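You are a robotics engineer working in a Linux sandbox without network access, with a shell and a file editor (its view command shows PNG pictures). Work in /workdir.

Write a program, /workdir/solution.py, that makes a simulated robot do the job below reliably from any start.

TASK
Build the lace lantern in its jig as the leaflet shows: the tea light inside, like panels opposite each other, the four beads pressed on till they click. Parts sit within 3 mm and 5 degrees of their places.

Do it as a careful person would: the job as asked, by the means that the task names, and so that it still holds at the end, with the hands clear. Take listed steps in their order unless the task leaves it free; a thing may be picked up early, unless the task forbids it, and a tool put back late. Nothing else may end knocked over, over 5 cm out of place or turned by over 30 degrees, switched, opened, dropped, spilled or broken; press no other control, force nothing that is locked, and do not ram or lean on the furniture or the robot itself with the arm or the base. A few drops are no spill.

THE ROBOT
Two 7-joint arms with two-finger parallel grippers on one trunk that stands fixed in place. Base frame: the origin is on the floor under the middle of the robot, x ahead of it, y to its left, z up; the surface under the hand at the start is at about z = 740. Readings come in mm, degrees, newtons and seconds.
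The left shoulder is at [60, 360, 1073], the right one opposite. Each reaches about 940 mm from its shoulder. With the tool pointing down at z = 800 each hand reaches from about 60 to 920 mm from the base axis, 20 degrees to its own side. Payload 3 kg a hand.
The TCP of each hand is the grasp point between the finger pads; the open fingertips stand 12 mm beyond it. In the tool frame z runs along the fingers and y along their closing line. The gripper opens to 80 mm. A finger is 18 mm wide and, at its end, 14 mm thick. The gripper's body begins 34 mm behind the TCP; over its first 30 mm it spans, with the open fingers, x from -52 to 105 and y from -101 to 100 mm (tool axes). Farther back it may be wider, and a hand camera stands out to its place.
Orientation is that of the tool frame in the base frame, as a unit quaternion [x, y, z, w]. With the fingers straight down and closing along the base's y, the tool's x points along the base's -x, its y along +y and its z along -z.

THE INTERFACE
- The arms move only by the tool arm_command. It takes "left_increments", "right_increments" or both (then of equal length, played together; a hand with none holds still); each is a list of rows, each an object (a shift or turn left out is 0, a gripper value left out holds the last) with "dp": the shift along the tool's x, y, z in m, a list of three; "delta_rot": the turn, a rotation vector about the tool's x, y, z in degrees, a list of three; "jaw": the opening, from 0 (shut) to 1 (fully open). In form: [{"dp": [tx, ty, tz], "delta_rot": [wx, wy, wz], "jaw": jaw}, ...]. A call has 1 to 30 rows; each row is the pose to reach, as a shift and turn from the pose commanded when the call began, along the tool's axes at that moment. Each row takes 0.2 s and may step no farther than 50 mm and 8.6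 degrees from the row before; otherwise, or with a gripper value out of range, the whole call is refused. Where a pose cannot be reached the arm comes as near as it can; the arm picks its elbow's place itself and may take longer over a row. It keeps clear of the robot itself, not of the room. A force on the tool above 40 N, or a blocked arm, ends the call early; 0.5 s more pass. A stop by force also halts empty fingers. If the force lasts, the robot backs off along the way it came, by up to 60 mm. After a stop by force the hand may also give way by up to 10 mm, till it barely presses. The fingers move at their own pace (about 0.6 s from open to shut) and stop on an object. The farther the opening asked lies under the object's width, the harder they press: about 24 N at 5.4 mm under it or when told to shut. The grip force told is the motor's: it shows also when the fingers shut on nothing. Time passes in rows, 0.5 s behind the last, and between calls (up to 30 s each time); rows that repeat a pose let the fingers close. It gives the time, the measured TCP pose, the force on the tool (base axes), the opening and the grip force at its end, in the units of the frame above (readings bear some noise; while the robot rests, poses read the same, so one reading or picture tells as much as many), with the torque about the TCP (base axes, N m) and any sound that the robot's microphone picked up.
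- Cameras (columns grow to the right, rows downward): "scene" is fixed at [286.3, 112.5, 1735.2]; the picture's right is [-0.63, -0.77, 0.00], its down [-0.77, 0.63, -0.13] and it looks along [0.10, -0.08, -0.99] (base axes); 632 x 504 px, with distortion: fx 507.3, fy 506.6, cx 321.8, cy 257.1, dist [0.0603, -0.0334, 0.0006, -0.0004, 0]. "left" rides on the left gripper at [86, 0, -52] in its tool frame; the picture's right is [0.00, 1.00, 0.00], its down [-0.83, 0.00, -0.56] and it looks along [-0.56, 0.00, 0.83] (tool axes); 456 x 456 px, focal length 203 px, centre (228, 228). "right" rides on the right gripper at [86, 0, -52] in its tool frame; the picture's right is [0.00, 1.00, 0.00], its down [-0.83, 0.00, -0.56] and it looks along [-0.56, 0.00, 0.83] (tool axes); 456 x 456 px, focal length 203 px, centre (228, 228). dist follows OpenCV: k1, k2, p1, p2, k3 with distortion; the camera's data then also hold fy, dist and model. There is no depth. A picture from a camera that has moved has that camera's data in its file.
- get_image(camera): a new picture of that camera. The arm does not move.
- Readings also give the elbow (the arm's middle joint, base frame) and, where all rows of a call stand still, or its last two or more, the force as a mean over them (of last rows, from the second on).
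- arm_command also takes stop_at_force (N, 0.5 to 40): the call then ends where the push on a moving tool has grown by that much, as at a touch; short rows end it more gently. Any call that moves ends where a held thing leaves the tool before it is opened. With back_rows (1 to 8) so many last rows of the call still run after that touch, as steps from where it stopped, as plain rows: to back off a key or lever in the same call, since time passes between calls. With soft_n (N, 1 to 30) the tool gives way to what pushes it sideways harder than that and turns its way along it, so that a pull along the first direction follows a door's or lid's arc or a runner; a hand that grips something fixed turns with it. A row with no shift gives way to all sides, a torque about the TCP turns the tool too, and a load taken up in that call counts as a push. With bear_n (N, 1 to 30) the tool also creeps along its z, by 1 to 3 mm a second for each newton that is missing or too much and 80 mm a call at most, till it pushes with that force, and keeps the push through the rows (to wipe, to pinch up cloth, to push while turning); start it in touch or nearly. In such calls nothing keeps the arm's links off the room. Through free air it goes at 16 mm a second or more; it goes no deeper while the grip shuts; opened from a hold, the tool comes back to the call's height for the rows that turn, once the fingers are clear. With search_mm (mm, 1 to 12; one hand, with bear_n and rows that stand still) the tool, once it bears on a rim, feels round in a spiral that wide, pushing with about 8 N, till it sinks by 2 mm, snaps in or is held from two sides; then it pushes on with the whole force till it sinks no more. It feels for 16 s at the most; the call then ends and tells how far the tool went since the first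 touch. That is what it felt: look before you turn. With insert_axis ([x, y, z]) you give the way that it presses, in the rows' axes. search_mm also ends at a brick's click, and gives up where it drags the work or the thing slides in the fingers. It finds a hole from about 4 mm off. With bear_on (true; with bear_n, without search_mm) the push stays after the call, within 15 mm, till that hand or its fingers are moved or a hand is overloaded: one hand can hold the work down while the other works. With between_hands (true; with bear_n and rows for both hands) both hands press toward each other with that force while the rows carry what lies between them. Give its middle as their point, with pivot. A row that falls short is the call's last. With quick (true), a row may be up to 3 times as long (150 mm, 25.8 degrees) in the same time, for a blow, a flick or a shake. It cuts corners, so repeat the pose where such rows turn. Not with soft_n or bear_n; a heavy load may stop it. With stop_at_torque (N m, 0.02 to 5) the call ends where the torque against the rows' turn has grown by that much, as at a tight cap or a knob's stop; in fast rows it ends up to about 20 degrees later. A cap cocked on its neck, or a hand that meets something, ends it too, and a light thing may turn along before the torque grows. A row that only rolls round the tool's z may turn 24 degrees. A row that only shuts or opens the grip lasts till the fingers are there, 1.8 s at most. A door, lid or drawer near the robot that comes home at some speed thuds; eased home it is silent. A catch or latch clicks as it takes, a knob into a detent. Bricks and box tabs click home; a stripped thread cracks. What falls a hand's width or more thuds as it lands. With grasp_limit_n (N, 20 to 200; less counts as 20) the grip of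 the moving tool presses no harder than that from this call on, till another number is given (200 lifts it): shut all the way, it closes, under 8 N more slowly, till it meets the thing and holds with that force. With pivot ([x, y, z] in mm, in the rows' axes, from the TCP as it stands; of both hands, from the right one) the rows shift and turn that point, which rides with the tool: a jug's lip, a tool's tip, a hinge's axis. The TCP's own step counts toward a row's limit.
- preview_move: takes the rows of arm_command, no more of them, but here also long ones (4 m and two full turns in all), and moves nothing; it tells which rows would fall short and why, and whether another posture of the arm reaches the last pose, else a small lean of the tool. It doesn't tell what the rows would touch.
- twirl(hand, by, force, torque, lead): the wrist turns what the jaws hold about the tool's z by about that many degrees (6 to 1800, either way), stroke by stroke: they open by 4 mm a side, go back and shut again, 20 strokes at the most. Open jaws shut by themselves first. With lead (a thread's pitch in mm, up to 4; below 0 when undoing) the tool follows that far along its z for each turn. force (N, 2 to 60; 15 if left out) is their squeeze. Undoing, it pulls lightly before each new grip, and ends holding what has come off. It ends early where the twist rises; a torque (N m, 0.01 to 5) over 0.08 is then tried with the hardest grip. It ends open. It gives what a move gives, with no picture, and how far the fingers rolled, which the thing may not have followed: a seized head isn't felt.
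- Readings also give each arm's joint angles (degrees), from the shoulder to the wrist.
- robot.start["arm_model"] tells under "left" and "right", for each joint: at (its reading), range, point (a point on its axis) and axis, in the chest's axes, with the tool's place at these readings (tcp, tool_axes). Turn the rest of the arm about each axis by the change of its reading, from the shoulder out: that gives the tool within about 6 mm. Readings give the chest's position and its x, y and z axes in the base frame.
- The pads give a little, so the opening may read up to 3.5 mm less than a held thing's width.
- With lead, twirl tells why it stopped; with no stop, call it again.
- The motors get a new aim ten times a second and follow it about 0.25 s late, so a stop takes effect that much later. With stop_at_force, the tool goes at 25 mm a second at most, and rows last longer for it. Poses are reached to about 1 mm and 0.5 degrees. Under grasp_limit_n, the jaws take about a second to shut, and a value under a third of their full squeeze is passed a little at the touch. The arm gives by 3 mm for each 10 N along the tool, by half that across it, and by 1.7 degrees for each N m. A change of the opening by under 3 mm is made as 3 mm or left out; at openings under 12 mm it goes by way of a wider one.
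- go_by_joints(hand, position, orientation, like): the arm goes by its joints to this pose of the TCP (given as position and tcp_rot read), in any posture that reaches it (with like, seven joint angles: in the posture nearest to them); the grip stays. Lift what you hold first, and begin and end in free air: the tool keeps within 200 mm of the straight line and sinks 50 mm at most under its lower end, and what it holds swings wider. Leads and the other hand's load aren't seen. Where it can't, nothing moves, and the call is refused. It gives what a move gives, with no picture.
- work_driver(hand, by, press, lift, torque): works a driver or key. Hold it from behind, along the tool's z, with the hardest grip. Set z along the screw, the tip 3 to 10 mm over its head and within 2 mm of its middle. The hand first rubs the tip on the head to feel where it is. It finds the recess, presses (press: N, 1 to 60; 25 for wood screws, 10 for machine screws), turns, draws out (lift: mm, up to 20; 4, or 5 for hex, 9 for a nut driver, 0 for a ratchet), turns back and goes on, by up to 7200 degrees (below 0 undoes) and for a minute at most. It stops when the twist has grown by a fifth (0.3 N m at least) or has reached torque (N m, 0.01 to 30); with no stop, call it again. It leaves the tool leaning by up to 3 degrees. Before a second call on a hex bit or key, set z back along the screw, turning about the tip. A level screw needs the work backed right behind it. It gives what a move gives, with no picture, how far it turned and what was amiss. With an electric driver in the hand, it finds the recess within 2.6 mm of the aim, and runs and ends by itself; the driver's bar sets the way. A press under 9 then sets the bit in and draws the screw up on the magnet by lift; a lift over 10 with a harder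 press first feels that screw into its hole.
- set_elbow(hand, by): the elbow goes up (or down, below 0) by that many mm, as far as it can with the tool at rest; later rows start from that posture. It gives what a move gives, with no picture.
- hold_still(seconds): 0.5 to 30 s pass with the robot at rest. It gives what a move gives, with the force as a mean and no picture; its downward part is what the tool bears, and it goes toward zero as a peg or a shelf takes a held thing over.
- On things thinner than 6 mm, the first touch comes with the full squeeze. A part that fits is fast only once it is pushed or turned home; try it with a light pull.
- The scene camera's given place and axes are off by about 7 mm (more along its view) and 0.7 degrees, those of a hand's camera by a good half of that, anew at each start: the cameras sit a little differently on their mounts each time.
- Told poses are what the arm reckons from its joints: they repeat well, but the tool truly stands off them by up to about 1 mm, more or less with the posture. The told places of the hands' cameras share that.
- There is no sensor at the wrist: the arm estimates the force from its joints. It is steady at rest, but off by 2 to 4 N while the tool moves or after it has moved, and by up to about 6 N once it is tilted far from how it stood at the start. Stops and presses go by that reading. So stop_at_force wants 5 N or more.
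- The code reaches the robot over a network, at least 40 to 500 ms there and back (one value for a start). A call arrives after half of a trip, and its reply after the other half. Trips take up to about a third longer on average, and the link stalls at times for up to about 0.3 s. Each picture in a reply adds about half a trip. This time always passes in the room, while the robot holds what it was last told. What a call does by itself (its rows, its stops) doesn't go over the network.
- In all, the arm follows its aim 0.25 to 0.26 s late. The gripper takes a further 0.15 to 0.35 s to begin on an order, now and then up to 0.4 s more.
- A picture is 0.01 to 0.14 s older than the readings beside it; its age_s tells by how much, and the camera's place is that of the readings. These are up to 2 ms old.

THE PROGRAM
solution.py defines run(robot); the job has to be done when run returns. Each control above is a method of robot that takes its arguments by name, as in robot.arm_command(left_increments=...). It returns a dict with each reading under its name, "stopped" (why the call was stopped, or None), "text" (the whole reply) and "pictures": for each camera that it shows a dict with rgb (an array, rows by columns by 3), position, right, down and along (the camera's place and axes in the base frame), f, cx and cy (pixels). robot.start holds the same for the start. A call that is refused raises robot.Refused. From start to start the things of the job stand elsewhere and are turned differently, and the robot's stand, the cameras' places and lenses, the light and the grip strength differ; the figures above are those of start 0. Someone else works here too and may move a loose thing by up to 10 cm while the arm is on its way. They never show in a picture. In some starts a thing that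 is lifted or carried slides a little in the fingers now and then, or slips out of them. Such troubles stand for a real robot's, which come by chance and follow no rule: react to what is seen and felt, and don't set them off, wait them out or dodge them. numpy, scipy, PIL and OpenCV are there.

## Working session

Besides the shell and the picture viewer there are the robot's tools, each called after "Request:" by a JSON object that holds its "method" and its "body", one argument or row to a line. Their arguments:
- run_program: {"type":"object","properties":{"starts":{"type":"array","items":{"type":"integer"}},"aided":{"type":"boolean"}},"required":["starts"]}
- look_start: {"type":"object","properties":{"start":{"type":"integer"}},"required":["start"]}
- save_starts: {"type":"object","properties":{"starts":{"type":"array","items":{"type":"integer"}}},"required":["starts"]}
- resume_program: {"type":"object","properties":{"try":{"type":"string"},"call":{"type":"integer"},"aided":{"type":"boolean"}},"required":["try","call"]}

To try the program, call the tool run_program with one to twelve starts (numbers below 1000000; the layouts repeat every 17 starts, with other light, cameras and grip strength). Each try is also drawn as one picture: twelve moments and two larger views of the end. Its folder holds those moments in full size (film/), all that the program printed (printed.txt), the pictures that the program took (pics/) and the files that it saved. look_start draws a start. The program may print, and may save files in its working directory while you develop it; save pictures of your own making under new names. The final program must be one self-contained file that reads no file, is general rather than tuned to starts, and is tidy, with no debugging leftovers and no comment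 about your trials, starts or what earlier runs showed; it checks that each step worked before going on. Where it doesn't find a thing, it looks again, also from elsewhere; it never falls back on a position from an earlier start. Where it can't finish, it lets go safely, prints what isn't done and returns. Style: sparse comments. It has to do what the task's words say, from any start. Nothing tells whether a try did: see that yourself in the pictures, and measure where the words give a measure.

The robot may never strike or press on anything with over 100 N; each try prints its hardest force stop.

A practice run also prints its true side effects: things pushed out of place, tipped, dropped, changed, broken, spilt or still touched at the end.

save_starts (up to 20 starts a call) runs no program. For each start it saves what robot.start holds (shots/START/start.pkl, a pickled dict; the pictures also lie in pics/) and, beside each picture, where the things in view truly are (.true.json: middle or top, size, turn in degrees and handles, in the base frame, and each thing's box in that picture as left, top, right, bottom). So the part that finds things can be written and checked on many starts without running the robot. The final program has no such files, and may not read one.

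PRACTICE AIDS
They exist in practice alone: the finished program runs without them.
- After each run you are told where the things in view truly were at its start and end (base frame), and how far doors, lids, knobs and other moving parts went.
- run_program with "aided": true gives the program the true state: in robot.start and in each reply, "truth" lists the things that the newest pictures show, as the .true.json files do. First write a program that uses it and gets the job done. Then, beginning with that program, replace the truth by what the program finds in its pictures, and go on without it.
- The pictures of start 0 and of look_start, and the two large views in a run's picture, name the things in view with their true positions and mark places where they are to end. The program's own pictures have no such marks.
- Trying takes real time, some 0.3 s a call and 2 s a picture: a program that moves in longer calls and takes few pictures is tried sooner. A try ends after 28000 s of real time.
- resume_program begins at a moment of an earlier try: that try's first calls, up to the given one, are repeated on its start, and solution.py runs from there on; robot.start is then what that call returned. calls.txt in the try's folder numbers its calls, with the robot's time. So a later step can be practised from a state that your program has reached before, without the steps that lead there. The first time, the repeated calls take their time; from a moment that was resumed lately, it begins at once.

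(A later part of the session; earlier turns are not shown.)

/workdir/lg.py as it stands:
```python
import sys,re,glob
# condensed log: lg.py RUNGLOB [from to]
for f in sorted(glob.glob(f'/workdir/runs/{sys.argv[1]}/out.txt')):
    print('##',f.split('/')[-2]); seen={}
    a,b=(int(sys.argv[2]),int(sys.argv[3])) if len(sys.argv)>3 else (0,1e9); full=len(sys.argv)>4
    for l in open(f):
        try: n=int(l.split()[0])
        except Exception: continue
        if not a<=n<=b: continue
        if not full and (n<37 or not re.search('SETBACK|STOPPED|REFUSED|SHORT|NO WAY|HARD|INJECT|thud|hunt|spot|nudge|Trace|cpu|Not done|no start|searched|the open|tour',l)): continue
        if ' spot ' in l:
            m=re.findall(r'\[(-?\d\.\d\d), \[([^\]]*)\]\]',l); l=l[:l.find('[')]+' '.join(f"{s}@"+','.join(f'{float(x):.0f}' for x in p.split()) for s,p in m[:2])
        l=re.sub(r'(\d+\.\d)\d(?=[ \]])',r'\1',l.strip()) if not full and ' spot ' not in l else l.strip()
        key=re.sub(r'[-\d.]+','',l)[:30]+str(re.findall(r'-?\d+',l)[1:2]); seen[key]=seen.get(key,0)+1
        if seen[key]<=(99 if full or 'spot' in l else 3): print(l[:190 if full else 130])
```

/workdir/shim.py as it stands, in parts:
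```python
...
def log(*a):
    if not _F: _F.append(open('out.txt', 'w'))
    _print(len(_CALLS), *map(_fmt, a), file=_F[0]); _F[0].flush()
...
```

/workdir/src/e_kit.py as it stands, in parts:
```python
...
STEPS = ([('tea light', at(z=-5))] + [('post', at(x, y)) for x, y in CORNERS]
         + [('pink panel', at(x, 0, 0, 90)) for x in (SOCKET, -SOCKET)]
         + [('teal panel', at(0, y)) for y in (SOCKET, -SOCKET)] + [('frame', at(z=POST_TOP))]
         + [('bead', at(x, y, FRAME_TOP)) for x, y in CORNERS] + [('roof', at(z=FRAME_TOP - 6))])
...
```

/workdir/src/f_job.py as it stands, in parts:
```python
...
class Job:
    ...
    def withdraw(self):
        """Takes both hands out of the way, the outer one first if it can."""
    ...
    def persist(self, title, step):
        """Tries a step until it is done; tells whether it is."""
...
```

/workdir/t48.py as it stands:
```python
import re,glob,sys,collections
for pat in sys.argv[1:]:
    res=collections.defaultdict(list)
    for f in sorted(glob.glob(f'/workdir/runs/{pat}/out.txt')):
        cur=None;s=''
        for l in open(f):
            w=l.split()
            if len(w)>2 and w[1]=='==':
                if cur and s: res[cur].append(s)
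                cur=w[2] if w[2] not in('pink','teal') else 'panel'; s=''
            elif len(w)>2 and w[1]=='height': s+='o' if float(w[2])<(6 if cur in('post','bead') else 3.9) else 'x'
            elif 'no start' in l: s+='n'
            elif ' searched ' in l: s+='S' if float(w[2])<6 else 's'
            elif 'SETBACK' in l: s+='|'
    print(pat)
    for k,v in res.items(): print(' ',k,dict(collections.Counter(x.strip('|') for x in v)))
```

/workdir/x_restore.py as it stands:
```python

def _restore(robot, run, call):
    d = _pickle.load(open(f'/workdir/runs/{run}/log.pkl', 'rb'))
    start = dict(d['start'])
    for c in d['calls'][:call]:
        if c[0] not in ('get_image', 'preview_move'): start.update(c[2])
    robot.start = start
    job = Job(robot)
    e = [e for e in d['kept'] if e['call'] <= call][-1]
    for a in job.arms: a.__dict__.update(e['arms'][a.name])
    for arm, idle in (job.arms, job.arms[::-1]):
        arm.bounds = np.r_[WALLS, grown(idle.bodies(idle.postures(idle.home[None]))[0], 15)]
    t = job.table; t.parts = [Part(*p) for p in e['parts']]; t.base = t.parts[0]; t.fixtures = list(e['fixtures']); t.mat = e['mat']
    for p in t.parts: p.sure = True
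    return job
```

```bash
cd /workdir; cat x_short.py; cat x_drop.py; ls x_*; cat build.py
```

```text
_fit = Job.fit_part
Job.fit_part = lambda job, name, *a: name in ('frame', 'bead', 'roof', 'tea light') or _fit(job, name, *a)
Job.make_room = lambda job: False

_CAP = 1700
_ODDS = {'post': 0.0, 'tea light': 0.0, 'frame': 0.0, 'roof': 0.0, 'bead': 0.0, 'pink panel': 0.5, 'teal panel': 0.5}
_RND, _swing, _go, _take, _DUE, _COUNT = np.random.default_rng(), Arm.swing, Arm.go, Job.take, [], collections.Counter()
def _take2(job, plan):
    _take(job, plan)
    n = plan.part.name
    _DUE[:] = ['go' if _RND.random() < 0.4 else 'swing'] * int(_RND.random() < _ODDS[n] and _COUNT[n] < 1 + (n in ('bead', 'post')))
def _drop(arm, f):
    log('INJECT', _DUE.pop(), arm.load.name, f, (arm.pose @ arm.grip)[:3, 3]); _COUNT[arm.load.name] += 1
    load, arm.load = arm.load, None
    arm.play([arm.pose] * 4, arm.opening + 12); arm.play([arm.pose], 0)
    arm.load = load; arm.play([arm.pose])
def _swing2(arm, pose, joints, more=0):
    if arm.load and _DUE:
        f = _RND.uniform(0, 0.9); q = arm.joints + f * (joints - arm.joints)
        _swing(arm, inv(arm.kit) @ arm.linkage.tools(q[None])[0], q); _drop(arm, f)
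    _swing(arm, pose, joints, more)
def _go2(arm, *stops, **pace):
    if arm.load and _DUE == ['go'] and pace.get('step') == 30:
        f = _RND.uniform(0.3, 1); _go(arm, at(*f * (stops[-1] - arm.pose)[:3, 3]) @ arm.pose, **pace); _drop(arm, f)
    _go(arm, *stops, **pace)
Arm.swing, Arm.go, Job.take = _swing2, _go2, _take2
x_drop.py
x_exp.py
x_restore.py
x_short.py
import sys, glob
src=''.join(open(f).read() for f in sorted(glob.glob('/workdir/src/*.py')))
if 'final' in sys.argv: src=''.join(l for l in src.splitlines(True) if not l.rstrip().endswith('#dbg'))
else: src+=open('/workdir/shim.py').read()+''.join(open(f).read() for f in sys.argv[1:])
compile(src,'solution.py','exec'); open('/workdir/solution.py','w').write(src); print(src.count('\n'),'lines')
```

```bash
cd /workdir; cat x_exp.py | head -20; cat > x_exp.py <<'E'

def _run(robot):
    job = _restore(robot, '035_start119', 178)
    log([(p.name, p.middle, p.seat is not None) for p in job.table.parts if p.name == 'post'])
    done = sum(p.seat is not None for p in job.table.parts[1:])
    for name, seat in STEPS[done:5]:
        job.persist(name, functools.partial(job.fit_part, name, seat))
    job.withdraw()
E
python3 build.py x_restore.py x_exp.py
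```

```text
def _exp(robot):
    job = _restore(robot, '021_start18', 339); arm = job.arms[0]
    q0 = arm.joints; q1 = np.array([31., 7, 0, 140, 89, 41, -135])
    def goto(q):
        T = arm.linkage.tools(q[None])[0]
        try: arm.readings.update(robot.go_by_joints(hand='left', position=list(T[:3, 3]), orientation=list(Rotation.from_matrix(T[:3, :3]).as_quat()), like=list(q))); log('ok', q.round(), arm.joints.round(), T[:3, 3]); return True
        except robot.Refused as e: log('no', q.round(), T[:3, 3], e); return False
    goto(q1)
    for f in np.linspace(0.1, 1, 10):
        goto(q0 + f * (q1 - q0))
    goto(q0)
    for f in (0.9, 0.8, 0.7, 0.6, 0.5, 0.4):
        if goto(q0 + f * (q1 - q0)): break
_run = _exp
2085 lines
```

Request:
{"method": "resume_program", "body": {
  "try": "035_start119",
  "call": 178
}}

```text
start 119: the program ran to its end; ended at 504 s after 133 calls; force stops 0; side effects: none; picture: runs/036_start119/film.png
truly, at the start (base frame, mm): lantern post middle [564.0, 115.0, 813.0], turned -90.0 degrees; lantern post middle [564.0, 175.0, 813.0], turned -90.0 degrees; lantern post middle [504.0, 115.0, 813.0], turned -90.0 degrees; lantern post middle [504.0, 175.0, 813.0], turned -90.0 degrees; pink lace panel middle [579.0, -175.0, 796.0], turned -90.0 degrees; pink lace panel middle [475.0, -175.0, 796.0], turned -90.0 degrees; teal lace panel middle [527.0, -175.0, 796.0], turned -90.0 degrees; teal lace panel middle [423.0, -175.0, 796.0], turned -90.0 degrees; battery tea light middle [388.0, -24.0, 767.0], turned 102.0 degrees; lantern top frame middle [394.0, 215.0, 760.0], turned -90.0 degrees; lantern roof middle [548.0, -306.0, 771.0], turned 118.0 degrees; pearl end bead middle [623.0, 61.0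, 749.0], turned 47.0 degrees; pearl end bead middle [455.0, 134.0, 757.0], turned -22.0 degrees; pearl end bead middle [342.0, 110.0, 757.0], turned -60.0 degrees; pearl end bead middle [337.0, -244.0, 757.0], turned 175.0 degrees; lantern leaflet middle [781.0, -99.0, 873.0], turned -93.0 degrees
truly, at the end (base frame, mm): lantern post middle [546.0, 28.0, 817.0], turned 0.0 degrees; lantern post middle [546.0, -57.0, 817.0], turned -89.0 degrees; lantern post middle [462.0, 27.0, 817.0], turned 0.0 degrees; lantern post middle [462.0, -57.0, 817.0], turned -90.0 degrees; pink lace panel middle [579.0, -175.0, 796.0], turned -90.0 degrees; pink lace panel middle [475.0, -175.0, 796.0], turned -90.0 degrees; teal lace panel middle [527.0, -175.0, 796.0], turned -90.0 degrees; teal lace panel middle [423.0, -175.0, 796.0], turned -90.0 degrees; battery tea light middle [504.0, -16.0, 779.0], turned 40.0 degrees; lantern top frame middle [394.0, 215.0, 760.0], turned -90.0 degrees; lantern roof middle [548.0, -306.0, 771.0], turned 118.0 degrees; pearl end bead middle [623.0, 61.0, 749.0], turned 47.0 degrees; pearl end bead middle [455.0, 134.0, 757.0], turned -22.0 degrees; pearl end bead middle [342.0, 110.0, 757.0], turned -60.0 degrees; pearl end bead middle [337.0, -244.0, 757.0], turned 175.0 degrees
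```

```bash
cd /workdir; python3 lg.py '036_start119' 0 400 full | grep -v 'NO WAY' | cut -c1-200 | head -50; python3 build.py
```

```text
## 036_start119
0 [[post, [-41.76 -42.3 51.22], True], [post, [ 41.88 -42.18 51.19], True], [post, [-68.55 129.97 -4.59], False]]
0 == post 279.30
1 hunt post
10 spot post 0.46@38,103,8,73,67,-72 0.02@42,40,-0,-0,-0,-4
10 into the open post [34.25 51.23 7.77] 3.61
10 plan post left 3.61 34 [34.25 51.23 7.77] grip [-6. -0. 60.] lean [0.8 0.03]
13 hover 0.46 0.61 [-0.18 -1.51 -0.04 0.26 -0.01 0.09] nearby [0.61, [-0.27 -1.53 0.18]]
16 grip 15.50 [-0.31 -0.62 0.26 0.3 -0.03 0.01]
37 spot post 0.40@-112,38,-10,101,42,-101 0.36@-182,-32,-11,70,96,119
37 plan post left 11.53 34 [-148.69 1.1 -10.13] grip [-8.66 0. 83.5 ] lean [30.42 60. ]
44 hover 0.40 0.42 [-0.38 -0.22 -0.03 0.06 -0.07 0.11] nearby [0.42, [-0.49 -0.23 0.08]]
47 grip 15.70 [-0.32 -0.44 -0.09 -0.19 0.05 0. ]
53 watch 13.36 13.36 [ 192.6 -108.24 223.01] [ 19. 28. 2. 91. 27. 75. -124.]
56 held 0.48 [ 0.09 0.2 0.33 -0.04 -0.13 0.22] 0.47 [ 0.44 0.19 0.34 -0.06 -0.62 0.23]
59 held 0.47 [ 0.07 0.14 -0.18 -0.06 -0.15 0.18] 0.47 [ 0. 0.14 -0.22 -0.07 -0.11 0.17]
64 height 0.24
68 check post 0.68 [-0.06 -0.09 0.04 0.14 0.01 0.25]
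68 placed 0.68
68 == post 396.90
73 into the open post [-68.55 129.97 -4.59] 4.29
73 plan post left 4.29 34 [-68.55 129.97 -4.59] grip [-9.85 0. 76.76] lean [ 3.64 10. ]
77 hover 0.40 0.58 [-0.79 -0.46 -0. 0.01 0.27 -0.02] nearby [0.58, [-0.72 -0.49 -0.17]]
80 grip 15.50 [ 0.44 -0.17 0.31 0.15 0.27 0.52]
100 spot post 0.46@-98,0,-10,127,0,-127 0.40@-196,0,-10,-0,90,-0
100 plan post left 11.82 34 [-149.61 0.29 -9.69] grip [-9.4 0. 80.52] lean [39.99 50. ]
103 hover 0.46 0.36 [ 0.24 -0.09 -0.02 0.02 -0.06 -0.06] nearby [0.26, [-128.51 -0.39 -0.05]]
106 grip 15.50 [ 1.25 0.02 -0.12 -0.23 -0.12 -0.14]
112 watch 13.39 13.41 [ 108.18 -108.73 222.59] [ 22. 15. 2. 111. 30. 68. -125.]
115 held 0.48 [-1.33 0.5 1.28 0.09 -1.42 0.05] 0.49 [-1.05 0.51 1.29 0.06 -2.22 0.08]
118 held 0.46 [ 0.42 -0.01 -0.15 -0.09 -0.26 -0.08] 0.46 [ 0.81 -0.03 -0.14 -0.13 -0.75 -0.07]
124 height 0.36
128 check post 0.70 [-0.08 -0.08 -0.01 0.24 0.02 -0.07]
128 placed 0.70
133 cpu 30.09 197.80
2062 lines
```

Request:
{"method": "run_program", "body": {
  "starts": [128,129,130,131,132,133,134,135,136,137]
}}

```text
start 128: the program ran to its end; ended at 865 s after 536 calls; force stops 0; side effects: none; picture: runs/037_start128/film.png
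truly, at the start (base frame, mm): lantern post middle [514.0, 115.0, 813.0], turned -90.0 degrees; lantern post middle [514.0, 175.0, 813.0], turned -90.0 degrees; lantern post middle [454.0, 115.0, 813.0], turned -90.0 degrees; lantern post middle [454.0, 175.0, 813.0], turned -90.0 degrees; pink lace panel middle [529.0, -175.0, 796.0], turned -90.0 degrees; pink lace panel middle [425.0, -175.0, 796.0], turned -90.0 degrees; teal lace panel middle [477.0, -175.0, 796.0], turned -90.0 degrees; teal lace panel middle [373.0, -175.0, 796.0], turned -90.0 degrees; battery tea light middle [347.0, -21.0, 767.0], turned 158.0 degrees; lantern top frame middle [344.0, 215.0, 760.0], turned -90.0 degrees; lantern roof middle [356.0, -327.0, 771.0], turned -4.0 degrees; pearl end bead middle [275.0, -255.0, 757.0], turned 133.0 degrees; pearl end bead middle [336.0, -188.0, 757.0], turned 90.0 degrees; pearl end bead middle [282.0, 59.0, 757.0], turned 165.0 degrees; pearl end bead middle [557.0, -129.0, 757.0], turned -96.0 degrees; lantern leaflet middle [730.0, 6.0, 873.0], turned -96.0 degrees
truly, at the end (base frame, mm): lantern post middle [497.0, 28.0, 817.0], turned -90.0 degrees; lantern post middle [413.0, -56.0, 817.0], turned -90.0 degrees; lantern post middle [497.0, -56.0, 817.0], turned -90.0 degrees; lantern post middle [412.0, 28.0, 817.0], turned -90.0 degrees; pink lace panel middle [413.0, -15.0, 814.0], turned -90.0 degrees; teal lace panel middle [455.0, 28.0, 814.0], turned -180.0 degrees; teal lace panel middle [454.0, -56.0, 814.0], turned 180.0 degrees; lantern top frame middle [455.0, -15.0, 868.0], turned -90.0 degrees; lantern roof middle [454.0, -15.0, 888.0], turned 90.0 degrees; pearl end bead middle [412.0, 28.0, 881.0], turned 133.0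 degrees; pearl end bead middle [497.0, 28.0, 882.0], turned 150.0 degrees; pearl end bead middle [413.0, -56.0, 882.0], turned 150.0 degrees; pearl end bead middle [497.0, -56.0, 881.0], turned -6.0 degrees
The lantern is built.

start 129: the program ran to its end; ended at 1048 s after 675 calls; force stops 0; side effects: none; picture: runs/037_start129/film.png
truly, at the start (base frame, mm): lantern post middle [514.0, 115.0, 813.0], turned -90.0 degrees; lantern post middle [514.0, 175.0, 813.0], turned -90.0 degrees; lantern post middle [454.0, 115.0, 813.0], turned -90.0 degrees; lantern post middle [454.0, 175.0, 813.0], turned -90.0 degrees; pink lace panel middle [529.0, -175.0, 796.0], turned -90.0 degrees; pink lace panel middle [425.0, -175.0, 796.0], turned -90.0 degrees; teal lace panel middle [477.0, -175.0, 796.0], turned -90.0 degrees; teal lace panel middle [373.0, -175.0, 796.0], turned -90.0 degrees; battery tea light middle [346.0, 48.0, 767.0], turned 132.0 degrees; lantern top frame middle [344.0, 215.0, 760.0], turned -90.0 degrees; lantern roof middle [372.0, -345.0, 771.0], turned 55.0 degrees; pearl end bead middle [562.0, 156.0, 757.0], turned -93.0 degrees; pearl end bead middle [580.0, -190.0, 748.0], turned 99.0 degrees; pearl end bead middle [523.0, -288.0, 757.0], turned 70.0 degrees; pearl end bead middle [366.0, -236.0, 757.0], turned 6.0 degrees; lantern leaflet middle [730.0, -108.0, 873.0], turned -99.0 degrees
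truly, at the end (base frame, mm): lantern post middle [412.0, 27.0, 817.0], turned -90.0 degrees; lantern post middle [496.0, -56.0, 817.0], turned -90.0 degrees; lantern post middle [496.0, 28.0, 817.0], turned -89.0 degrees; lantern post middle [412.0, -57.0, 817.0], turned -89.0 degrees; pink lace panel middle [412.0, -16.0, 814.0], turned -90.0 degrees; teal lace panel middle [454.0, 28.0, 814.0], turned -179.0 degrees; teal lace panel middle [454.0, -57.0, 814.0], turned -180.0 degrees; lantern top frame middle [454.0, -14.0, 868.0], turned -89.0 degrees; lantern roof middle [454.0, -15.0, 888.0], turned -180.0 degrees; pearl end bead middle [412.0, -57.0, 881.0], turned -157.0 degrees; pearl end bead middle [412.0, 27.0, 881.0], turned 115.0 degrees; pearl end bead middle [496.0, -56.0, 882.0], turned 113.0 degrees; pearl end bead middle [496.0, 28.0, 881.0], turned 36.0 degrees
The lantern is built.

start 130: the program ran to its end; ended at 922 s after 577 calls; force stops 0; side effects: none; picture: runs/037_start130/film.png
truly, at the start (base frame, mm): lantern post middle [614.0, 115.0, 813.0], turned -90.0 degrees; lantern post middle [614.0, 175.0, 813.0], turned -90.0 degrees; lantern post middle [554.0, 115.0, 813.0], turned -90.0 degrees; lantern post middle [554.0, 175.0, 813.0], turned -90.0 degrees; pink lace panel middle [629.0, -175.0, 796.0], turned -90.0 degrees; pink lace panel middle [525.0, -175.0, 796.0], turned -90.0 degrees; teal lace panel middle [577.0, -175.0, 796.0], turned -90.0 degrees; teal lace panel middle [473.0, -175.0, 796.0], turned -90.0 degrees; battery tea light middle [424.0, 21.0, 767.0], turned 54.0 degrees; lantern top frame middle [444.0, 215.0, 760.0], turned -90.0 degrees; lantern roof middle [530.0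, -334.0, 771.0], turned -71.0 degrees; pearl end bead middle [517.0, 136.0, 757.0], turned 162.0 degrees; pearl end bead middle [366.0, 84.0, 757.0], turned 169.0 degrees; pearl end bead middle [389.0, -179.0, 757.0], turned -153.0 degrees; pearl end bead middle [661.0, -233.0, 757.0], turned 122.0 degrees; lantern base middle [554.0, -15.0, 757.0], turned -90.0 degrees
truly, at the end (base frame, mm): lantern post middle [513.0, 27.0, 817.0], turned -90.0 degrees; lantern post middle [513.0, -56.0, 817.0], turned -90.0 degrees; lantern post middle [597.0, 28.0, 817.0], turned -90.0 degrees; lantern post middle [597.0, -56.0, 817.0], turned -89.0 degrees; pink lace panel middle [596.0, -14.0, 814.0], turned -90.0 degrees; pink lace panel middle [513.0, -15.0, 814.0], turned -90.0 degrees; teal lace panel middle [554.0, 28.0, 814.0], turned -180.0 degrees; teal lace panel middle [555.0, -57.0, 814.0], turned -180.0 degrees; lantern top frame middle [554.0, -14.0, 868.0], turned -90.0 degrees; lantern roof middle [554.0, -13.0, 888.0], turned 0.0 degrees; pearl end bead middle [513.0, 27.0, 881.0], turned 117.0 degrees; pearl end bead middle [597.0, 28.0, 881.0], turned 169.0 degrees; pearl end bead middle [513.0, -56.0, 881.0], turned -138.0 degrees; pearl end bead middle [597.0, -56.0, 882.0], turned 29.0 degrees
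The lantern is built.

start 131: the program ran to its end; ended at 1078 s after 556 calls; force stops 1, the hardest at 40 N; side effects: none; picture: runs/037_start131/film.png
truly, at the start (base frame, mm): lantern post middle [564.0, 215.0, 813.0], turned -90.0 degrees; lantern post middle [564.0, 275.0, 813.0], turned -90.0 degrees; lantern post middle [504.0, 215.0, 813.0], turned -90.0 degrees; lantern post middle [504.0, 275.0, 813.0], turned -90.0 degrees; pink lace panel middle [579.0, -75.0, 796.0], turned -90.0 degrees; pink lace panel middle [475.0, -75.0, 796.0], turned -90.0 degrees; teal lace panel middle [527.0, -75.0, 796.0], turned -90.0 degrees; teal lace panel middle [423.0, -75.0, 796.0], turned -90.0 degrees; battery tea light middle [399.0, 151.0, 767.0], turned 136.0 degrees; lantern top frame middle [394.0, 315.0, 760.0], turned -90.0 degrees; lantern roof middle [454.0, -188.0, 771.0], turned -105.0 degrees; pearl end bead middle [586.0, -167.0, 757.0], turned -93.0 degrees; pearl end bead middle [418.0, -7.0, 757.0], turned 17.0 degrees; pearl end bead middle [305.0, 195.0, 749.0], turned 154.0 degrees; pearl end bead middle [331.0, 109.0, 757.0], turned -40.0 degrees; lantern base middle [504.0, 85.0, 757.0], turned -90.0 degrees
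truly, at the end (base frame, mm): lantern post middle [463.0, 127.0, 817.0], turned -90.0 degrees; lantern post middle [463.0, 44.0, 817.0], turned -90.0 degrees; lantern post middle [547.0, 128.0, 817.0], turned -90.0 degrees; lantern post middle [547.0, 43.0, 817.0], turned -88.0 degrees; pink lace panel middle [547.0, 85.0, 814.0], turned -90.0 degrees; pink lace panel middle [462.0, 85.0, 814.0], turned -90.0 degrees; teal lace panel middle [505.0, 128.0, 814.0], turned 0.0 degrees; teal lace panel middle [505.0, 44.0, 814.0], turned 180.0 degrees; lantern top frame middle [504.0, 86.0, 868.0], turned -180.0 degrees; lantern roof middle [505.0, 86.0, 888.0], turned -90.0 degrees; pearl end bead middle [547.0, 43.0, 881.0], turned -63.0 degrees; pearl end bead middle [547.0, 128.0, 881.0], turned 32.0 degrees; pearl end bead middle [463.0, 127.0, 882.0], turned 80.0 degrees; pearl end bead middle [463.0, 44.0, 881.0], turned -55.0 degrees
The lantern is built.

start 132: the program ran to its end; ended at 1143 s after 620 calls; force stops 0; side effects: none; picture: runs/037_start132/film.png
truly, at the start (base frame, mm): lantern post middle [714.0, 115.0, 813.0], turned -90.0 degrees; lantern post middle [714.0, 175.0, 813.0], turned -90.0 degrees; lantern post middle [654.0, 115.0, 813.0], turned -90.0 degrees; lantern post middle [654.0, 175.0, 813.0], turned -90.0 degrees; pink lace panel middle [729.0, -175.0, 796.0], turned -90.0 degrees; pink lace panel middle [625.0, -175.0, 796.0], turned -90.0 degrees; teal lace panel middle [677.0, -175.0, 796.0], turned -90.0 degrees; teal lace panel middle [573.0, -175.0, 796.0], turned -90.0 degrees; battery tea light middle [524.0, 55.0, 767.0], turned -90.0 degrees; lantern top frame middle [544.0, 215.0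, 760.0], turned -90.0 degrees; lantern roof middle [709.0, -306.0, 771.0], turned -96.0 degrees; pearl end bead middle [471.0, -133.0, 757.0], turned 46.0 degrees; pearl end bead middle [756.0, -33.0, 757.0], turned -24.0 degrees; pearl end bead middle [744.0, -86.0, 757.0], turned 43.0 degrees; pearl end bead middle [650.0, -199.0, 757.0], turned 44.0 degrees; lantern project board middle [614.0, -15.0, 753.0], turned -90.0 degrees
truly, at the end (base frame, mm): lantern post middle [613.0, 28.0, 817.0], turned -90.0 degrees; lantern post middle [613.0, -56.0, 817.0], turned -90.0 degrees; lantern post middle [697.0, 27.0, 817.0], turned -90.0 degrees; lantern post middle [697.0, -57.0, 817.0], turned -91.0 degrees; pink lace panel middle [613.0, -14.0, 814.0], turned -90.0 degrees; teal lace panel middle [655.0, -56.0, 814.0], turned 0.0 degrees; teal lace panel middle [655.0, 27.0, 814.0], turned 0.0 degrees; lantern top frame middle [655.0, -15.0, 868.0], turned -90.0 degrees; lantern roof middle [654.0, -14.0, 888.0], turned -90.0 degrees; pearl end bead middle [613.0, -56.0, 881.0], turned 62.0 degrees; pearl end bead middle [697.0, 27.0, 881.0], turned 56.0 degrees; pearl end bead middle [697.0, -57.0, 881.0], turned 88.0 degrees; pearl end bead middle [613.0, 28.0, 881.0], turned 130.0 degrees
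The lantern is built.

start 133: the program ran to its end; ended at 845 s after 521 calls; force stops 0; side effects: none; picture: runs/037_start133/film.png
truly, at the start (base frame, mm): lantern post middle [564.0, 115.0, 813.0], turned -90.0 degrees; lantern post middle [564.0, 175.0, 813.0], turned -90.0 degrees; lantern post middle [504.0, 115.0, 813.0], turned -90.0 degrees; lantern post middle [504.0, 175.0, 813.0], turned -90.0 degrees; pink lace panel middle [579.0, -175.0, 796.0], turned -90.0 degrees; pink lace panel middle [475.0, -175.0, 796.0], turned -90.0 degrees; teal lace panel middle [527.0, -175.0, 796.0], turned -90.0 degrees; teal lace panel middle [423.0, -175.0, 796.0], turned -90.0 degrees; battery tea light middle [413.0, 99.0, 767.0], turned -37.0 degrees; lantern top frame middle [394.0, 215.0, 760.0], turned -90.0 degrees; lantern roof middle [517.0, -347.0, 771.0], turned -76.0 degrees; pearl end bead middle [305.0, 196.0, 749.0], turned 17.0 degrees; pearl end bead middle [594.0, -95.0, 757.0], turned 75.0 degrees; pearl end bead middle [347.0, 132.0, 757.0], turned 64.0 degrees; pearl end bead middle [382.0, -135.0, 757.0], turned 143.0 degrees; lantern base middle [504.0, -15.0, 757.0], turned -90.0 degrees
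truly, at the end (base frame, mm): lantern post middle [463.0, 27.0, 817.0], turned -90.0 degrees; lantern post middle [547.0, -56.0, 817.0], turned -90.0 degrees; lantern post middle [546.0, 28.0, 817.0], turned -90.0 degrees; lantern post middle [462.0, -56.0, 817.0], turned -90.0 degrees; pink lace panel middle [547.0, -14.0, 814.0], turned -89.0 degrees; pink lace panel middle [463.0, -15.0, 814.0], turned -90.0 degrees; teal lace panel middle [505.0, 27.0, 814.0], turned -180.0 degrees; teal lace panel middle [505.0, -56.0, 814.0], turned 180.0 degrees; lantern top frame middle [505.0, -14.0, 868.0], turned -90.0 degrees; lantern roof middle [504.0, -14.0, 888.0], turned 0.0 degrees; pearl end bead middle [463.0, 27.0, 882.0], turned -27.0 degrees; pearl end bead middle [547.0, -56.0, 882.0], turned 60.0 degrees; pearl end bead middle [546.0, 28.0, 881.0], turned 48.0 degrees; pearl end bead middle [462.0, -56.0, 881.0], turned -142.0 degrees
The lantern is built.

start 134: the program ran to its end; ended at 1156 s after 745 calls; force stops 0; side effects: none; picture: runs/037_start134/film.png
truly, at the start (base frame, mm): lantern post middle [564.0, 215.0, 813.0], turned -90.0 degrees; lantern post middle [564.0, 275.0, 813.0], turned -90.0 degrees; lantern post middle [504.0, 215.0, 813.0], turned -90.0 degrees; lantern post middle [504.0, 275.0, 813.0], turned -90.0 degrees; pink lace panel middle [579.0, -75.0, 796.0], turned -90.0 degrees; pink lace panel middle [475.0, -75.0, 796.0], turned -90.0 degrees; teal lace panel middle [527.0, -75.0, 796.0], turned -90.0 degrees; teal lace panel middle [423.0, -75.0, 796.0], turned -90.0 degrees; battery tea light middle [372.0, 97.0, 767.0], turned 110.0 degrees; lantern top frame middle [394.0,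 315.0, 760.0], turned -90.0 degrees; lantern roof middle [405.0, -233.0, 771.0], turned -159.0 degrees; pearl end bead middle [498.0, -37.0, 757.0], turned 87.0 degrees; pearl end bead middle [666.0, -40.0, 748.0], turned 88.0 degrees; pearl end bead middle [587.0, 84.0, 757.0], turned -30.0 degrees; pearl end bead middle [668.0, 41.0, 748.0], turned -92.0 degrees; lantern leaflet middle [797.0, 48.0, 873.0], turned -92.0 degrees
truly, at the end (base frame, mm): lantern post middle [463.0, 128.0, 817.0], turned -90.0 degrees; lantern post middle [463.0, 43.0, 817.0], turned -90.0 degrees; lantern post middle [547.0, 127.0, 817.0], turned -90.0 degrees; lantern post middle [547.0, 43.0, 817.0], turned -90.0 degrees; pink lace panel middle [462.0, 86.0, 814.0], turned -90.0 degrees; teal lace panel middle [505.0, 128.0, 814.0], turned 0.0 degrees; teal lace panel middle [505.0, 43.0, 814.0], turned 180.0 degrees; lantern top frame middle [505.0, 85.0, 868.0], turned -90.0 degrees; lantern roof middle [504.0, 85.0, 888.0], turned -90.0 degrees; pearl end bead middle [463.0, 128.0, 881.0], turned 81.0 degrees; pearl end bead middle [462.0, 43.0, 881.0], turned -130.0 degrees; pearl end bead middle [547.0, 43.0, 881.0], turned -43.0 degrees; pearl end bead middle [547.0, 127.0, 881.0], turned 12.0 degrees
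The lantern is built.

start 135: the program ran to its end; ended at 2164 s after 1187 calls; force stops 0; side effects: none; picture: runs/037_start135/film.png
truly, at the start (base frame, mm): lantern post middle [564.0, 165.0, 813.0], turned -90.0 degrees; lantern post middle [564.0, 225.0, 813.0], turned -90.0 degrees; lantern post middle [504.0, 165.0, 813.0], turned -90.0 degrees; lantern post middle [504.0, 225.0, 813.0], turned -90.0 degrees; pink lace panel middle [579.0, -125.0, 796.0], turned -90.0 degrees; pink lace panel middle [475.0, -125.0, 796.0], turned -90.0 degrees; teal lace panel middle [527.0, -125.0, 796.0], turned -90.0 degrees; teal lace panel middle [423.0, -125.0, 796.0], turned -90.0 degrees; battery tea light middle [374.0, 105.0, 767.0], turned -90.0 degrees; lantern top frame middle [394.0, 265.0, 760.0], turned -90.0 degrees; lantern roof middle [415.0, -305.0, 771.0], turned -24.0 degrees; pearl end bead middle [501.0, -75.0, 757.0], turned 113.0 degrees; pearl end bead middle [577.0, -192.0, 757.0], turned 40.0 degrees; pearl end bead middle [322.0, 28.0, 757.0], turned 75.0 degrees; pearl end bead middle [332.0, -48.0, 757.0], turned -179.0 degrees; lantern base middle [504.0, 35.0, 757.0], turned -90.0 degrees
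truly, at the end (base frame, mm): lantern post middle [462.0, -7.0, 817.0], turned -91.0 degrees; lantern post middle [463.0, 77.0, 817.0], turned -90.0 degrees; lantern post middle [547.0, -7.0, 817.0], turned 0.0 degrees; lantern post middle [547.0, 77.0, 817.0], turned 90.0 degrees; pink lace panel middle [463.0, 35.0, 814.0], turned -90.0 degrees; teal lace panel middle [505.0, 77.0, 814.0], turned 180.0 degrees; teal lace panel middle [505.0, -8.0, 814.0], turned -180.0 degrees; lantern top frame middle [504.0, 35.0, 868.0], turned -180.0 degrees; lantern roof middle [504.0, 35.0, 888.0], turned 0.0 degrees; pearl end bead middle [463.0, 77.0, 882.0], turned 112.0 degrees; pearl end bead middle [547.0, -7.0, 881.0], turned 69.0 degrees; pearl end bead middle [462.0, -7.0, 881.0], turned 116.0 degrees; pearl end bead middle [547.0, 77.0, 881.0], turned -172.0 degrees
The lantern is built.

start 136: the program ran to its end; ended at 852 s after 532 calls; force stops 0; side effects: none; picture: runs/037_start136/film.png
truly, at the start (base frame, mm): lantern post middle [564.0, 115.0, 813.0], turned -90.0 degrees; lantern post middle [564.0, 175.0, 813.0], turned -90.0 degrees; lantern post middle [504.0, 115.0, 813.0], turned -90.0 degrees; lantern post middle [504.0, 175.0, 813.0], turned -90.0 degrees; pink lace panel middle [579.0, -175.0, 796.0], turned -90.0 degrees; pink lace panel middle [475.0, -175.0, 796.0], turned -90.0 degrees; teal lace panel middle [527.0, -175.0, 796.0], turned -90.0 degrees; teal lace panel middle [423.0, -175.0, 796.0], turned -90.0 degrees; battery tea light middle [388.0, -24.0, 767.0], turned 102.0 degrees; lantern top frame middle [394.0, 215.0, 760.0], turned -90.0 degrees; lantern roof middle [548.0, -306.0,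 771.0], turned 118.0 degrees; pearl end bead middle [623.0, 61.0, 749.0], turned 47.0 degrees; pearl end bead middle [455.0, 134.0, 757.0], turned -22.0 degrees; pearl end bead middle [342.0, 110.0, 757.0], turned -60.0 degrees; pearl end bead middle [337.0, -244.0, 757.0], turned 175.0 degrees; lantern leaflet middle [781.0, -100.0, 873.0], turned -93.0 degrees
truly, at the end (base frame, mm): lantern post middle [463.0, 28.0, 817.0], turned -90.0 degrees; lantern post middle [462.0, -56.0, 817.0], turned -90.0 degrees; lantern post middle [547.0, 27.0, 817.0], turned -90.0 degrees; lantern post middle [546.0, -57.0, 817.0], turned -91.0 degrees; pink lace panel middle [547.0, -15.0, 814.0], turned -91.0 degrees; pink lace panel middle [463.0, -14.0, 814.0], turned -91.0 degrees; teal lace panel middle [505.0, 27.0, 814.0], turned 180.0 degrees; teal lace panel middle [505.0, -56.0, 814.0], turned 180.0 degrees; lantern top frame middle [504.0, -15.0, 868.0], turned -90.0 degrees; lantern roof middle [504.0, -14.0, 888.0], turned -180.0 degrees; pearl end bead middle [547.0, 27.0, 881.0], turned 17.0 degrees; pearl end bead middle [546.0, -57.0, 881.0], turned -82.0 degrees; pearl end bead middle [462.0, -56.0, 881.0], turned -62.0 degrees; pearl end bead middle [463.0, 28.0, 881.0], turned -139.0 degrees
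The lantern is built.

start 137: the program ran to its end; ended at 1233 s after 757 calls; force stops 0; side effects: none; picture: runs/037_start137/film.png
truly, at the start (base frame, mm): lantern post middle [564.0, 115.0, 813.0], turned -90.0 degrees; lantern post middle [564.0, 175.0, 813.0], turned -90.0 degrees; lantern post middle [504.0, 115.0, 813.0], turned -90.0 degrees; lantern post middle [504.0, 175.0, 813.0], turned -90.0 degrees; pink lace panel middle [579.0, -175.0, 796.0], turned -90.0 degrees; pink lace panel middle [475.0, -175.0, 796.0], turned -90.0 degrees; teal lace panel middle [527.0, -175.0, 796.0], turned -90.0 degrees; teal lace panel middle [423.0, -175.0, 796.0], turned -90.0 degrees; battery tea light middle [373.0, 25.0, 767.0], turned 12.0 degrees; lantern top frame middle [394.0, 215.0, 760.0], turned -90.0 degrees; lantern roof middle [463.0, -325.0, 771.0], turned -158.0 degrees; pearl end bead middle [607.0, 37.0, 757.0], turned 30.0 degrees; pearl end bead middle [534.0, -239.0, 757.0], turned 50.0 degrees; pearl end bead middle [305.0, -259.0, 749.0], turned -133.0 degrees; pearl end bead middle [367.0, -78.0, 757.0], turned 111.0 degrees; lantern base middle [504.0, -15.0, 757.0], turned -90.0 degrees
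truly, at the end (base frame, mm): lantern post middle [463.0, 28.0, 817.0], turned -90.0 degrees; lantern post middle [547.0, -56.0, 817.0], turned -90.0 degrees; lantern post middle [547.0, 27.0, 817.0], turned -90.0 degrees; lantern post middle [463.0, -56.0, 817.0], turned -90.0 degrees; pink lace panel middle [548.0, -15.0, 814.0], turned -90.0 degrees; pink lace panel middle [463.0, -14.0, 814.0], turned -90.0 degrees; teal lace panel middle [505.0, 28.0, 814.0], turned 180.0 degrees; teal lace panel middle [506.0, -57.0, 814.0], turned 180.0 degrees; lantern top frame middle [504.0, -15.0, 868.0], turned -90.0 degrees; lantern roof middle [504.0, -15.0, 888.0], turned -90.0 degrees; pearl end bead middle [547.0, 27.0, 881.0], turned -90.0 degrees; pearl end bead middle [547.0, -56.0, 881.0], turned 117.0 degrees; pearl end bead middle [463.0, 28.0, 881.0], turned -88.0 degrees; pearl end bead middle [463.0, -56.0, 881.0], turned 141.0 degrees
The lantern is built.
```

```bash
cd /workdir; python3 t48.py '037_*'; python3 lg.py '037_start13[157]' | grep -v 'NO WAY' | cut -c1-200 | head -120
```

```text
037_*
  tea {'o': 10}
  post {'o': 32, 'xS': 8}
  panel {'o': 39, 'no': 1}
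  frame {'o': 10}
  bead {'xS': 2, 'o': 36, 'xso': 2}
  roof {'o': 10}
## 037_start131
47 spot bead 0.32@-199,111,-26,0,0,-0 0.31@-199,111,-26,0,0,-0
340 STOPPED left stopped in row 1 (left hand): the force on the tool passed its limit at 40 N (the readings are from after the [-7
341 SETBACK frame the fingers did not get it
354 spot frame 0.80@-110,230,-10,-0,-0,0 0.79@-110,230,-10,-0,-0,0
509 searched 9.3 [ 3.2 -0.2 9.3 0.4 -0. -0.8]
556 cpu 85.9 333.91
## 037_start135
82 HEARD [heard: thud]
82 STOPPED left stopped in row 7 (left hand): the held thing left the tool; the commanded pose is now the measured one [ 0.0 191.1
82 SETBACK post it slipped out of the fingers
85 hunt post [ 65.6 190.4 14.3] [ 3.1 137.7 61.1] [ 15.8 213.1 -18. ] [ 0.0 191.1 0. ] [ 0.0 190.5 47.3]
93 spot post 0.22@74,189,-4,0,1,-0 0.09@3,191,-4,0,-1,-4
101 spot post 0.19@-2,192,2,13,87,-16 0.11@3,187,-4,0,0,2
109 spot post 0.11@1,195,-4,-0,0,-4
117 spot post 0.12@5,191,-4,-0,-0,-1
125 spot post 0.15@4,191,-4,-0,0,-5
135 spot post 0.10@33,45,157,9,177,9 -0.01@42,-41,0,1,-0,-10
144 spot post 0.26@2,145,8,-1,0,-11 0.17@67,205,-4,0,-0,4
152 spot post 0.20@3,138,8,-1,0,-14
160 spot post 0.24@58,194,128,174,-8,-33 0.15@68,198,-4,0,-0,10
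168 spot post 0.25@-1,176,12,-0,37,-1
176 spot post 0.20@-2,181,12,0,37,-2 0.16@43,162,115,-139,101,14
184 spot post 0.18@-12,205,-4,-0,-0,-8 0.07@-256,157,-12,0,-0,57
192 spot post 0.06@-10,205,-4,-1,-0,3
200 spot post 0.20@-15,136,-4,0,0,60 0.14@-248,156,-18,-72,67,66
208 spot post 0.15@30,160,8,4,2,45 0.13@-7,135,-4,-0,-0,55
217 spot post 0.20@23,14,134,13,-40,-126
226 spot post 0.04@20,7,134,11,-42,-131
235 spot post 0.23@-247,-169,-23,88,23,-23 0.21@-273,-54,175,-91,8,13
241 spot post 0.20@-252,-171,-23,88,24,-21 0.19@-250,-256,-33,-73,-37,-43
250 spot post 0.24@-257,2,-18,67,71,-73 0.17@-274,-55,175,-90,11,11
258 spot post 0.22@-29,-247,184,27,-123,-120
266 spot post 0.03@-30,-249,184,26,-124,-121
274 spot post 0.25@-268,-209,172,-88,-21,-66
278 tour 2 3
278 spot post 0.22@-254,-81,92,37,-111,101 0.06@-268,-174,-12,0,0,29
278 hunt post
286 spot post 0.09@34,41,158,-105,139,5 -0.01@44,-41,0,1,-0,-2
294 spot post 0.22@-27,65,185,28,92,-78 0.15@18,25,98,4,-2,12
304 spot post 0.13@-13,92,65,-3,8,25 0.03@-24,64,185,31,92,-80
312 spot post 0.12@12,106,150,81,-142,-4 -0.01@21,28,98,4,-3,-2
320 spot post 0.28@77,190,-4,0,1,5
326 spot post 0.20@77,190,-4,-0,1,11 0.18@78,190,-4,-0,0,8
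335 spot post 0.22@-247,-170,-24,57,88,-88 0.22@-281,42,176,-2,127,-125
341 spot post 0.21@-250,-174,-24,55,89,-86 0.19@-250,-243,-29,-33,-98,-109
350 spot post 0.27@-257,-106,-25,-73,67,67 0.20@-278,40,176,-0,129,-126
360 spot post 0.30@44,181,91,170,-13,-51 0.20@-16,130,-4,-0,-0,37
368 spot post 0.35@53,189,90,170,-13,-51
376 spot post 0.14@-12,127,-4,-0,-0,24
385 spot post 0.22@-42,-174,184,42,-100,102
393 spot post 0.10@-126,-375,175,-63,61,65 0.03@-40,-173,184,43,-100,103
401 spot post 0.22@-247,-218,177,-84,-39,-53 0.18@-257,-147,177,30,120,-119
405 tour 2 3
405 spot post 0.14@-326,-297,-3,-73,77,69 0.10@-262,-175,-12,-0,0,43
407 tour 1 3
407 spot post 0.30@-277,-122,57,-18,23,3 0.08@-279,-111,-12,0,0,22
416 spot post 0.26@3,149,16,2,4,-108 0.24@58,206,95,168,-14,-52
424 spot post 0.16@6,142,16,2,3,-112
432 spot post 0.27@62,199,95,169,-15,-52
440 spot post 0.27@-11,146,9,1,2,-79 0.26@36,199,88,169,-10,-51
448 spot post 0.16@-8,149,9,1,2,-77
456 spot post 0.14@-0,199,35,-0,33,-14 0.13@37,195,88,170,-17,-51
522 SETBACK post it is no longer where it was
526 hunt post [ 60.0 189.5 47.4 ]
532 spot post 0.33@81,191,92,-49,-161,10 0.25@65,190,-4,0,-0,-27
540 spot post 0.23@64,190,-4,1,-0,5 -0.00@44,40,0,-1,-0,6
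548 spot post 0.21@11,206,26,-2,35,-9 0.14@84,211,-6,127,4,-125
556 spot post 0.20@10,206,26,-0,35,-16
564 spot post 0.26@-31,-26,27,2,2,-90
574 spot post 0.09@-37,-32,27,2,2,-88
583 spot post 0.31@42,203,101,168,-15,-53 0.25@-22,205,41,-3,36,-6
591 spot post 0.18@44,195,101,169,-19,-53
599 spot post 0.11@-14,203,41,-2,36,-8
607 spot post 0.14@-249,284,-18,74,74,-66 0.11@-255,253,-6,75,76,-70
616 spot post
624 spot post 0.22@-275,-58,176,-90,-1,-2 0.21@-253,-266,-32,-80,26,23
632 spot post 0.24@-254,-117,-19,-70,67,70 0.18@-275,-56,176,-90,-2,-2
638 spot post 0.21@-249,-266,-32,-82,23,27 0.19@-250,-235,-30,-36,-103,-107
646 spot post 0.27@-39,-253,183,-73,66,76
654 spot post 0.09@-58,-121,116,14,2,-52 0.03@-38,-253,183,-73,65,77
662 spot post 0.23@-274,-232,175,-85,12,-7 0.20@-248,-229,182,-75,-62,-73
664 tour 1 3
664 spot post 0.32@-237,-79,153,109,-103,-3 0.09@-281,-98,-12,0,0,27
668 tour 2 3
668 spot post 0.16@-328,-303,-20,-68,72,73 0.07@-279,-177,-12,-0,-0,43
668 into the open post [ 24.6 189.3 47.5 ] 13.17
680 STOPPED right stopped (right hand): the held thing left the tool; the commanded pose is now the measured one [-175.1 82.1 36.4
680 SETBACK post it slipped out of the fingers
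685 hunt post [-142.6 84.6 -18. ] [ 60.2 200.8 -18. ] [169.9 128.8 27.3] [-175.1 82.1 0. ] [ 27.1 189.7 47.5 ]
693 spot post 0.41@-194,86,-10,123,8,125 0.13@-191,91,-4,-0,0,40
693 into the open post [ 69.3 188.6 42.2] 9.56
697 SETBACK post it is no longer where it was
700 hunt post [ 69.3 188.6 42.2]
708 spot post 0.42@77,190,94,121,-124,-10 0.37@77,194,92,-46,-162,10
708 into the open post [-142.7 86.4 -9.2] 3.03
733 spot post 0.40@14,264,-10,-100,-42,-101 0.37@14,264,-10,-36,84,34
764 into the open post [ 68.7 189.6 42.8] 12.23
772 SETBACK post the fingers did not get it
784 spot post 0.39@60,190,94,-1,180,-0 0.33@69,188,94,116,-128,-10
784 into the open post [ 60.1 189.4 42.8] 12.00
811 spot post 0.38@-117,113,-10,-44,-102,102 0.38@-186,43,-9,41,101,101
1041 SETBACK bead it is no longer where it was
1046 hunt bead [-157.9 -69.5 -18. ] [ 40.8 -33.0 67.4] [-181.5 -7.0 -8.2]
1055 spot bead 0.70@-164,-60,-18,0,-0,0 0.67@-164,-60,-18,0,-0,0
1187 cpu 415.5 357.67
## 037_start137
52 spot bead 0.53@103,52,-18,0,-0,-0 0.52@103,52,-18,0,-0,0
63 spot bead 0.28@-59,-341,-18,-3,90,3 0.15@-76,-377,-18,-70,69,70
101 into the open bead [102.9 51.5 -8.0] 2.87
134 spot bead 0.81@-150,41,-18,-0,-0,-75 0.81@-150,41,-18,-0,0,-0
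134 into the open bead [ -48.9 -340.8 -17.8] None
165 into the open bead [ -48.9 -340.8 -17.8] None
186 STOPPED left stopped in row 3 (left hand): it sank and bears again, or is held from two sides; the commanded pose is now th [-
186 searched -0.1 [ 1.1 -0.1 -0.1 0.3 0. 0.2]
196 into the open bead [ -48.9 -340.8 -17.8] None
217 searched -0.6 [-2.1 -0.9 -0.6 -0. -0.3 -0.9]
417 SETBACK bead it is no longer where it was
420 hunt bead [ 60.1 -335.3 -18. ] [ 30.1 -223.6 -8.2]
428 spot bead 0.68@43,-323,-18,-0,0,0 0.65@43,-323,-18,-0,0,0
```

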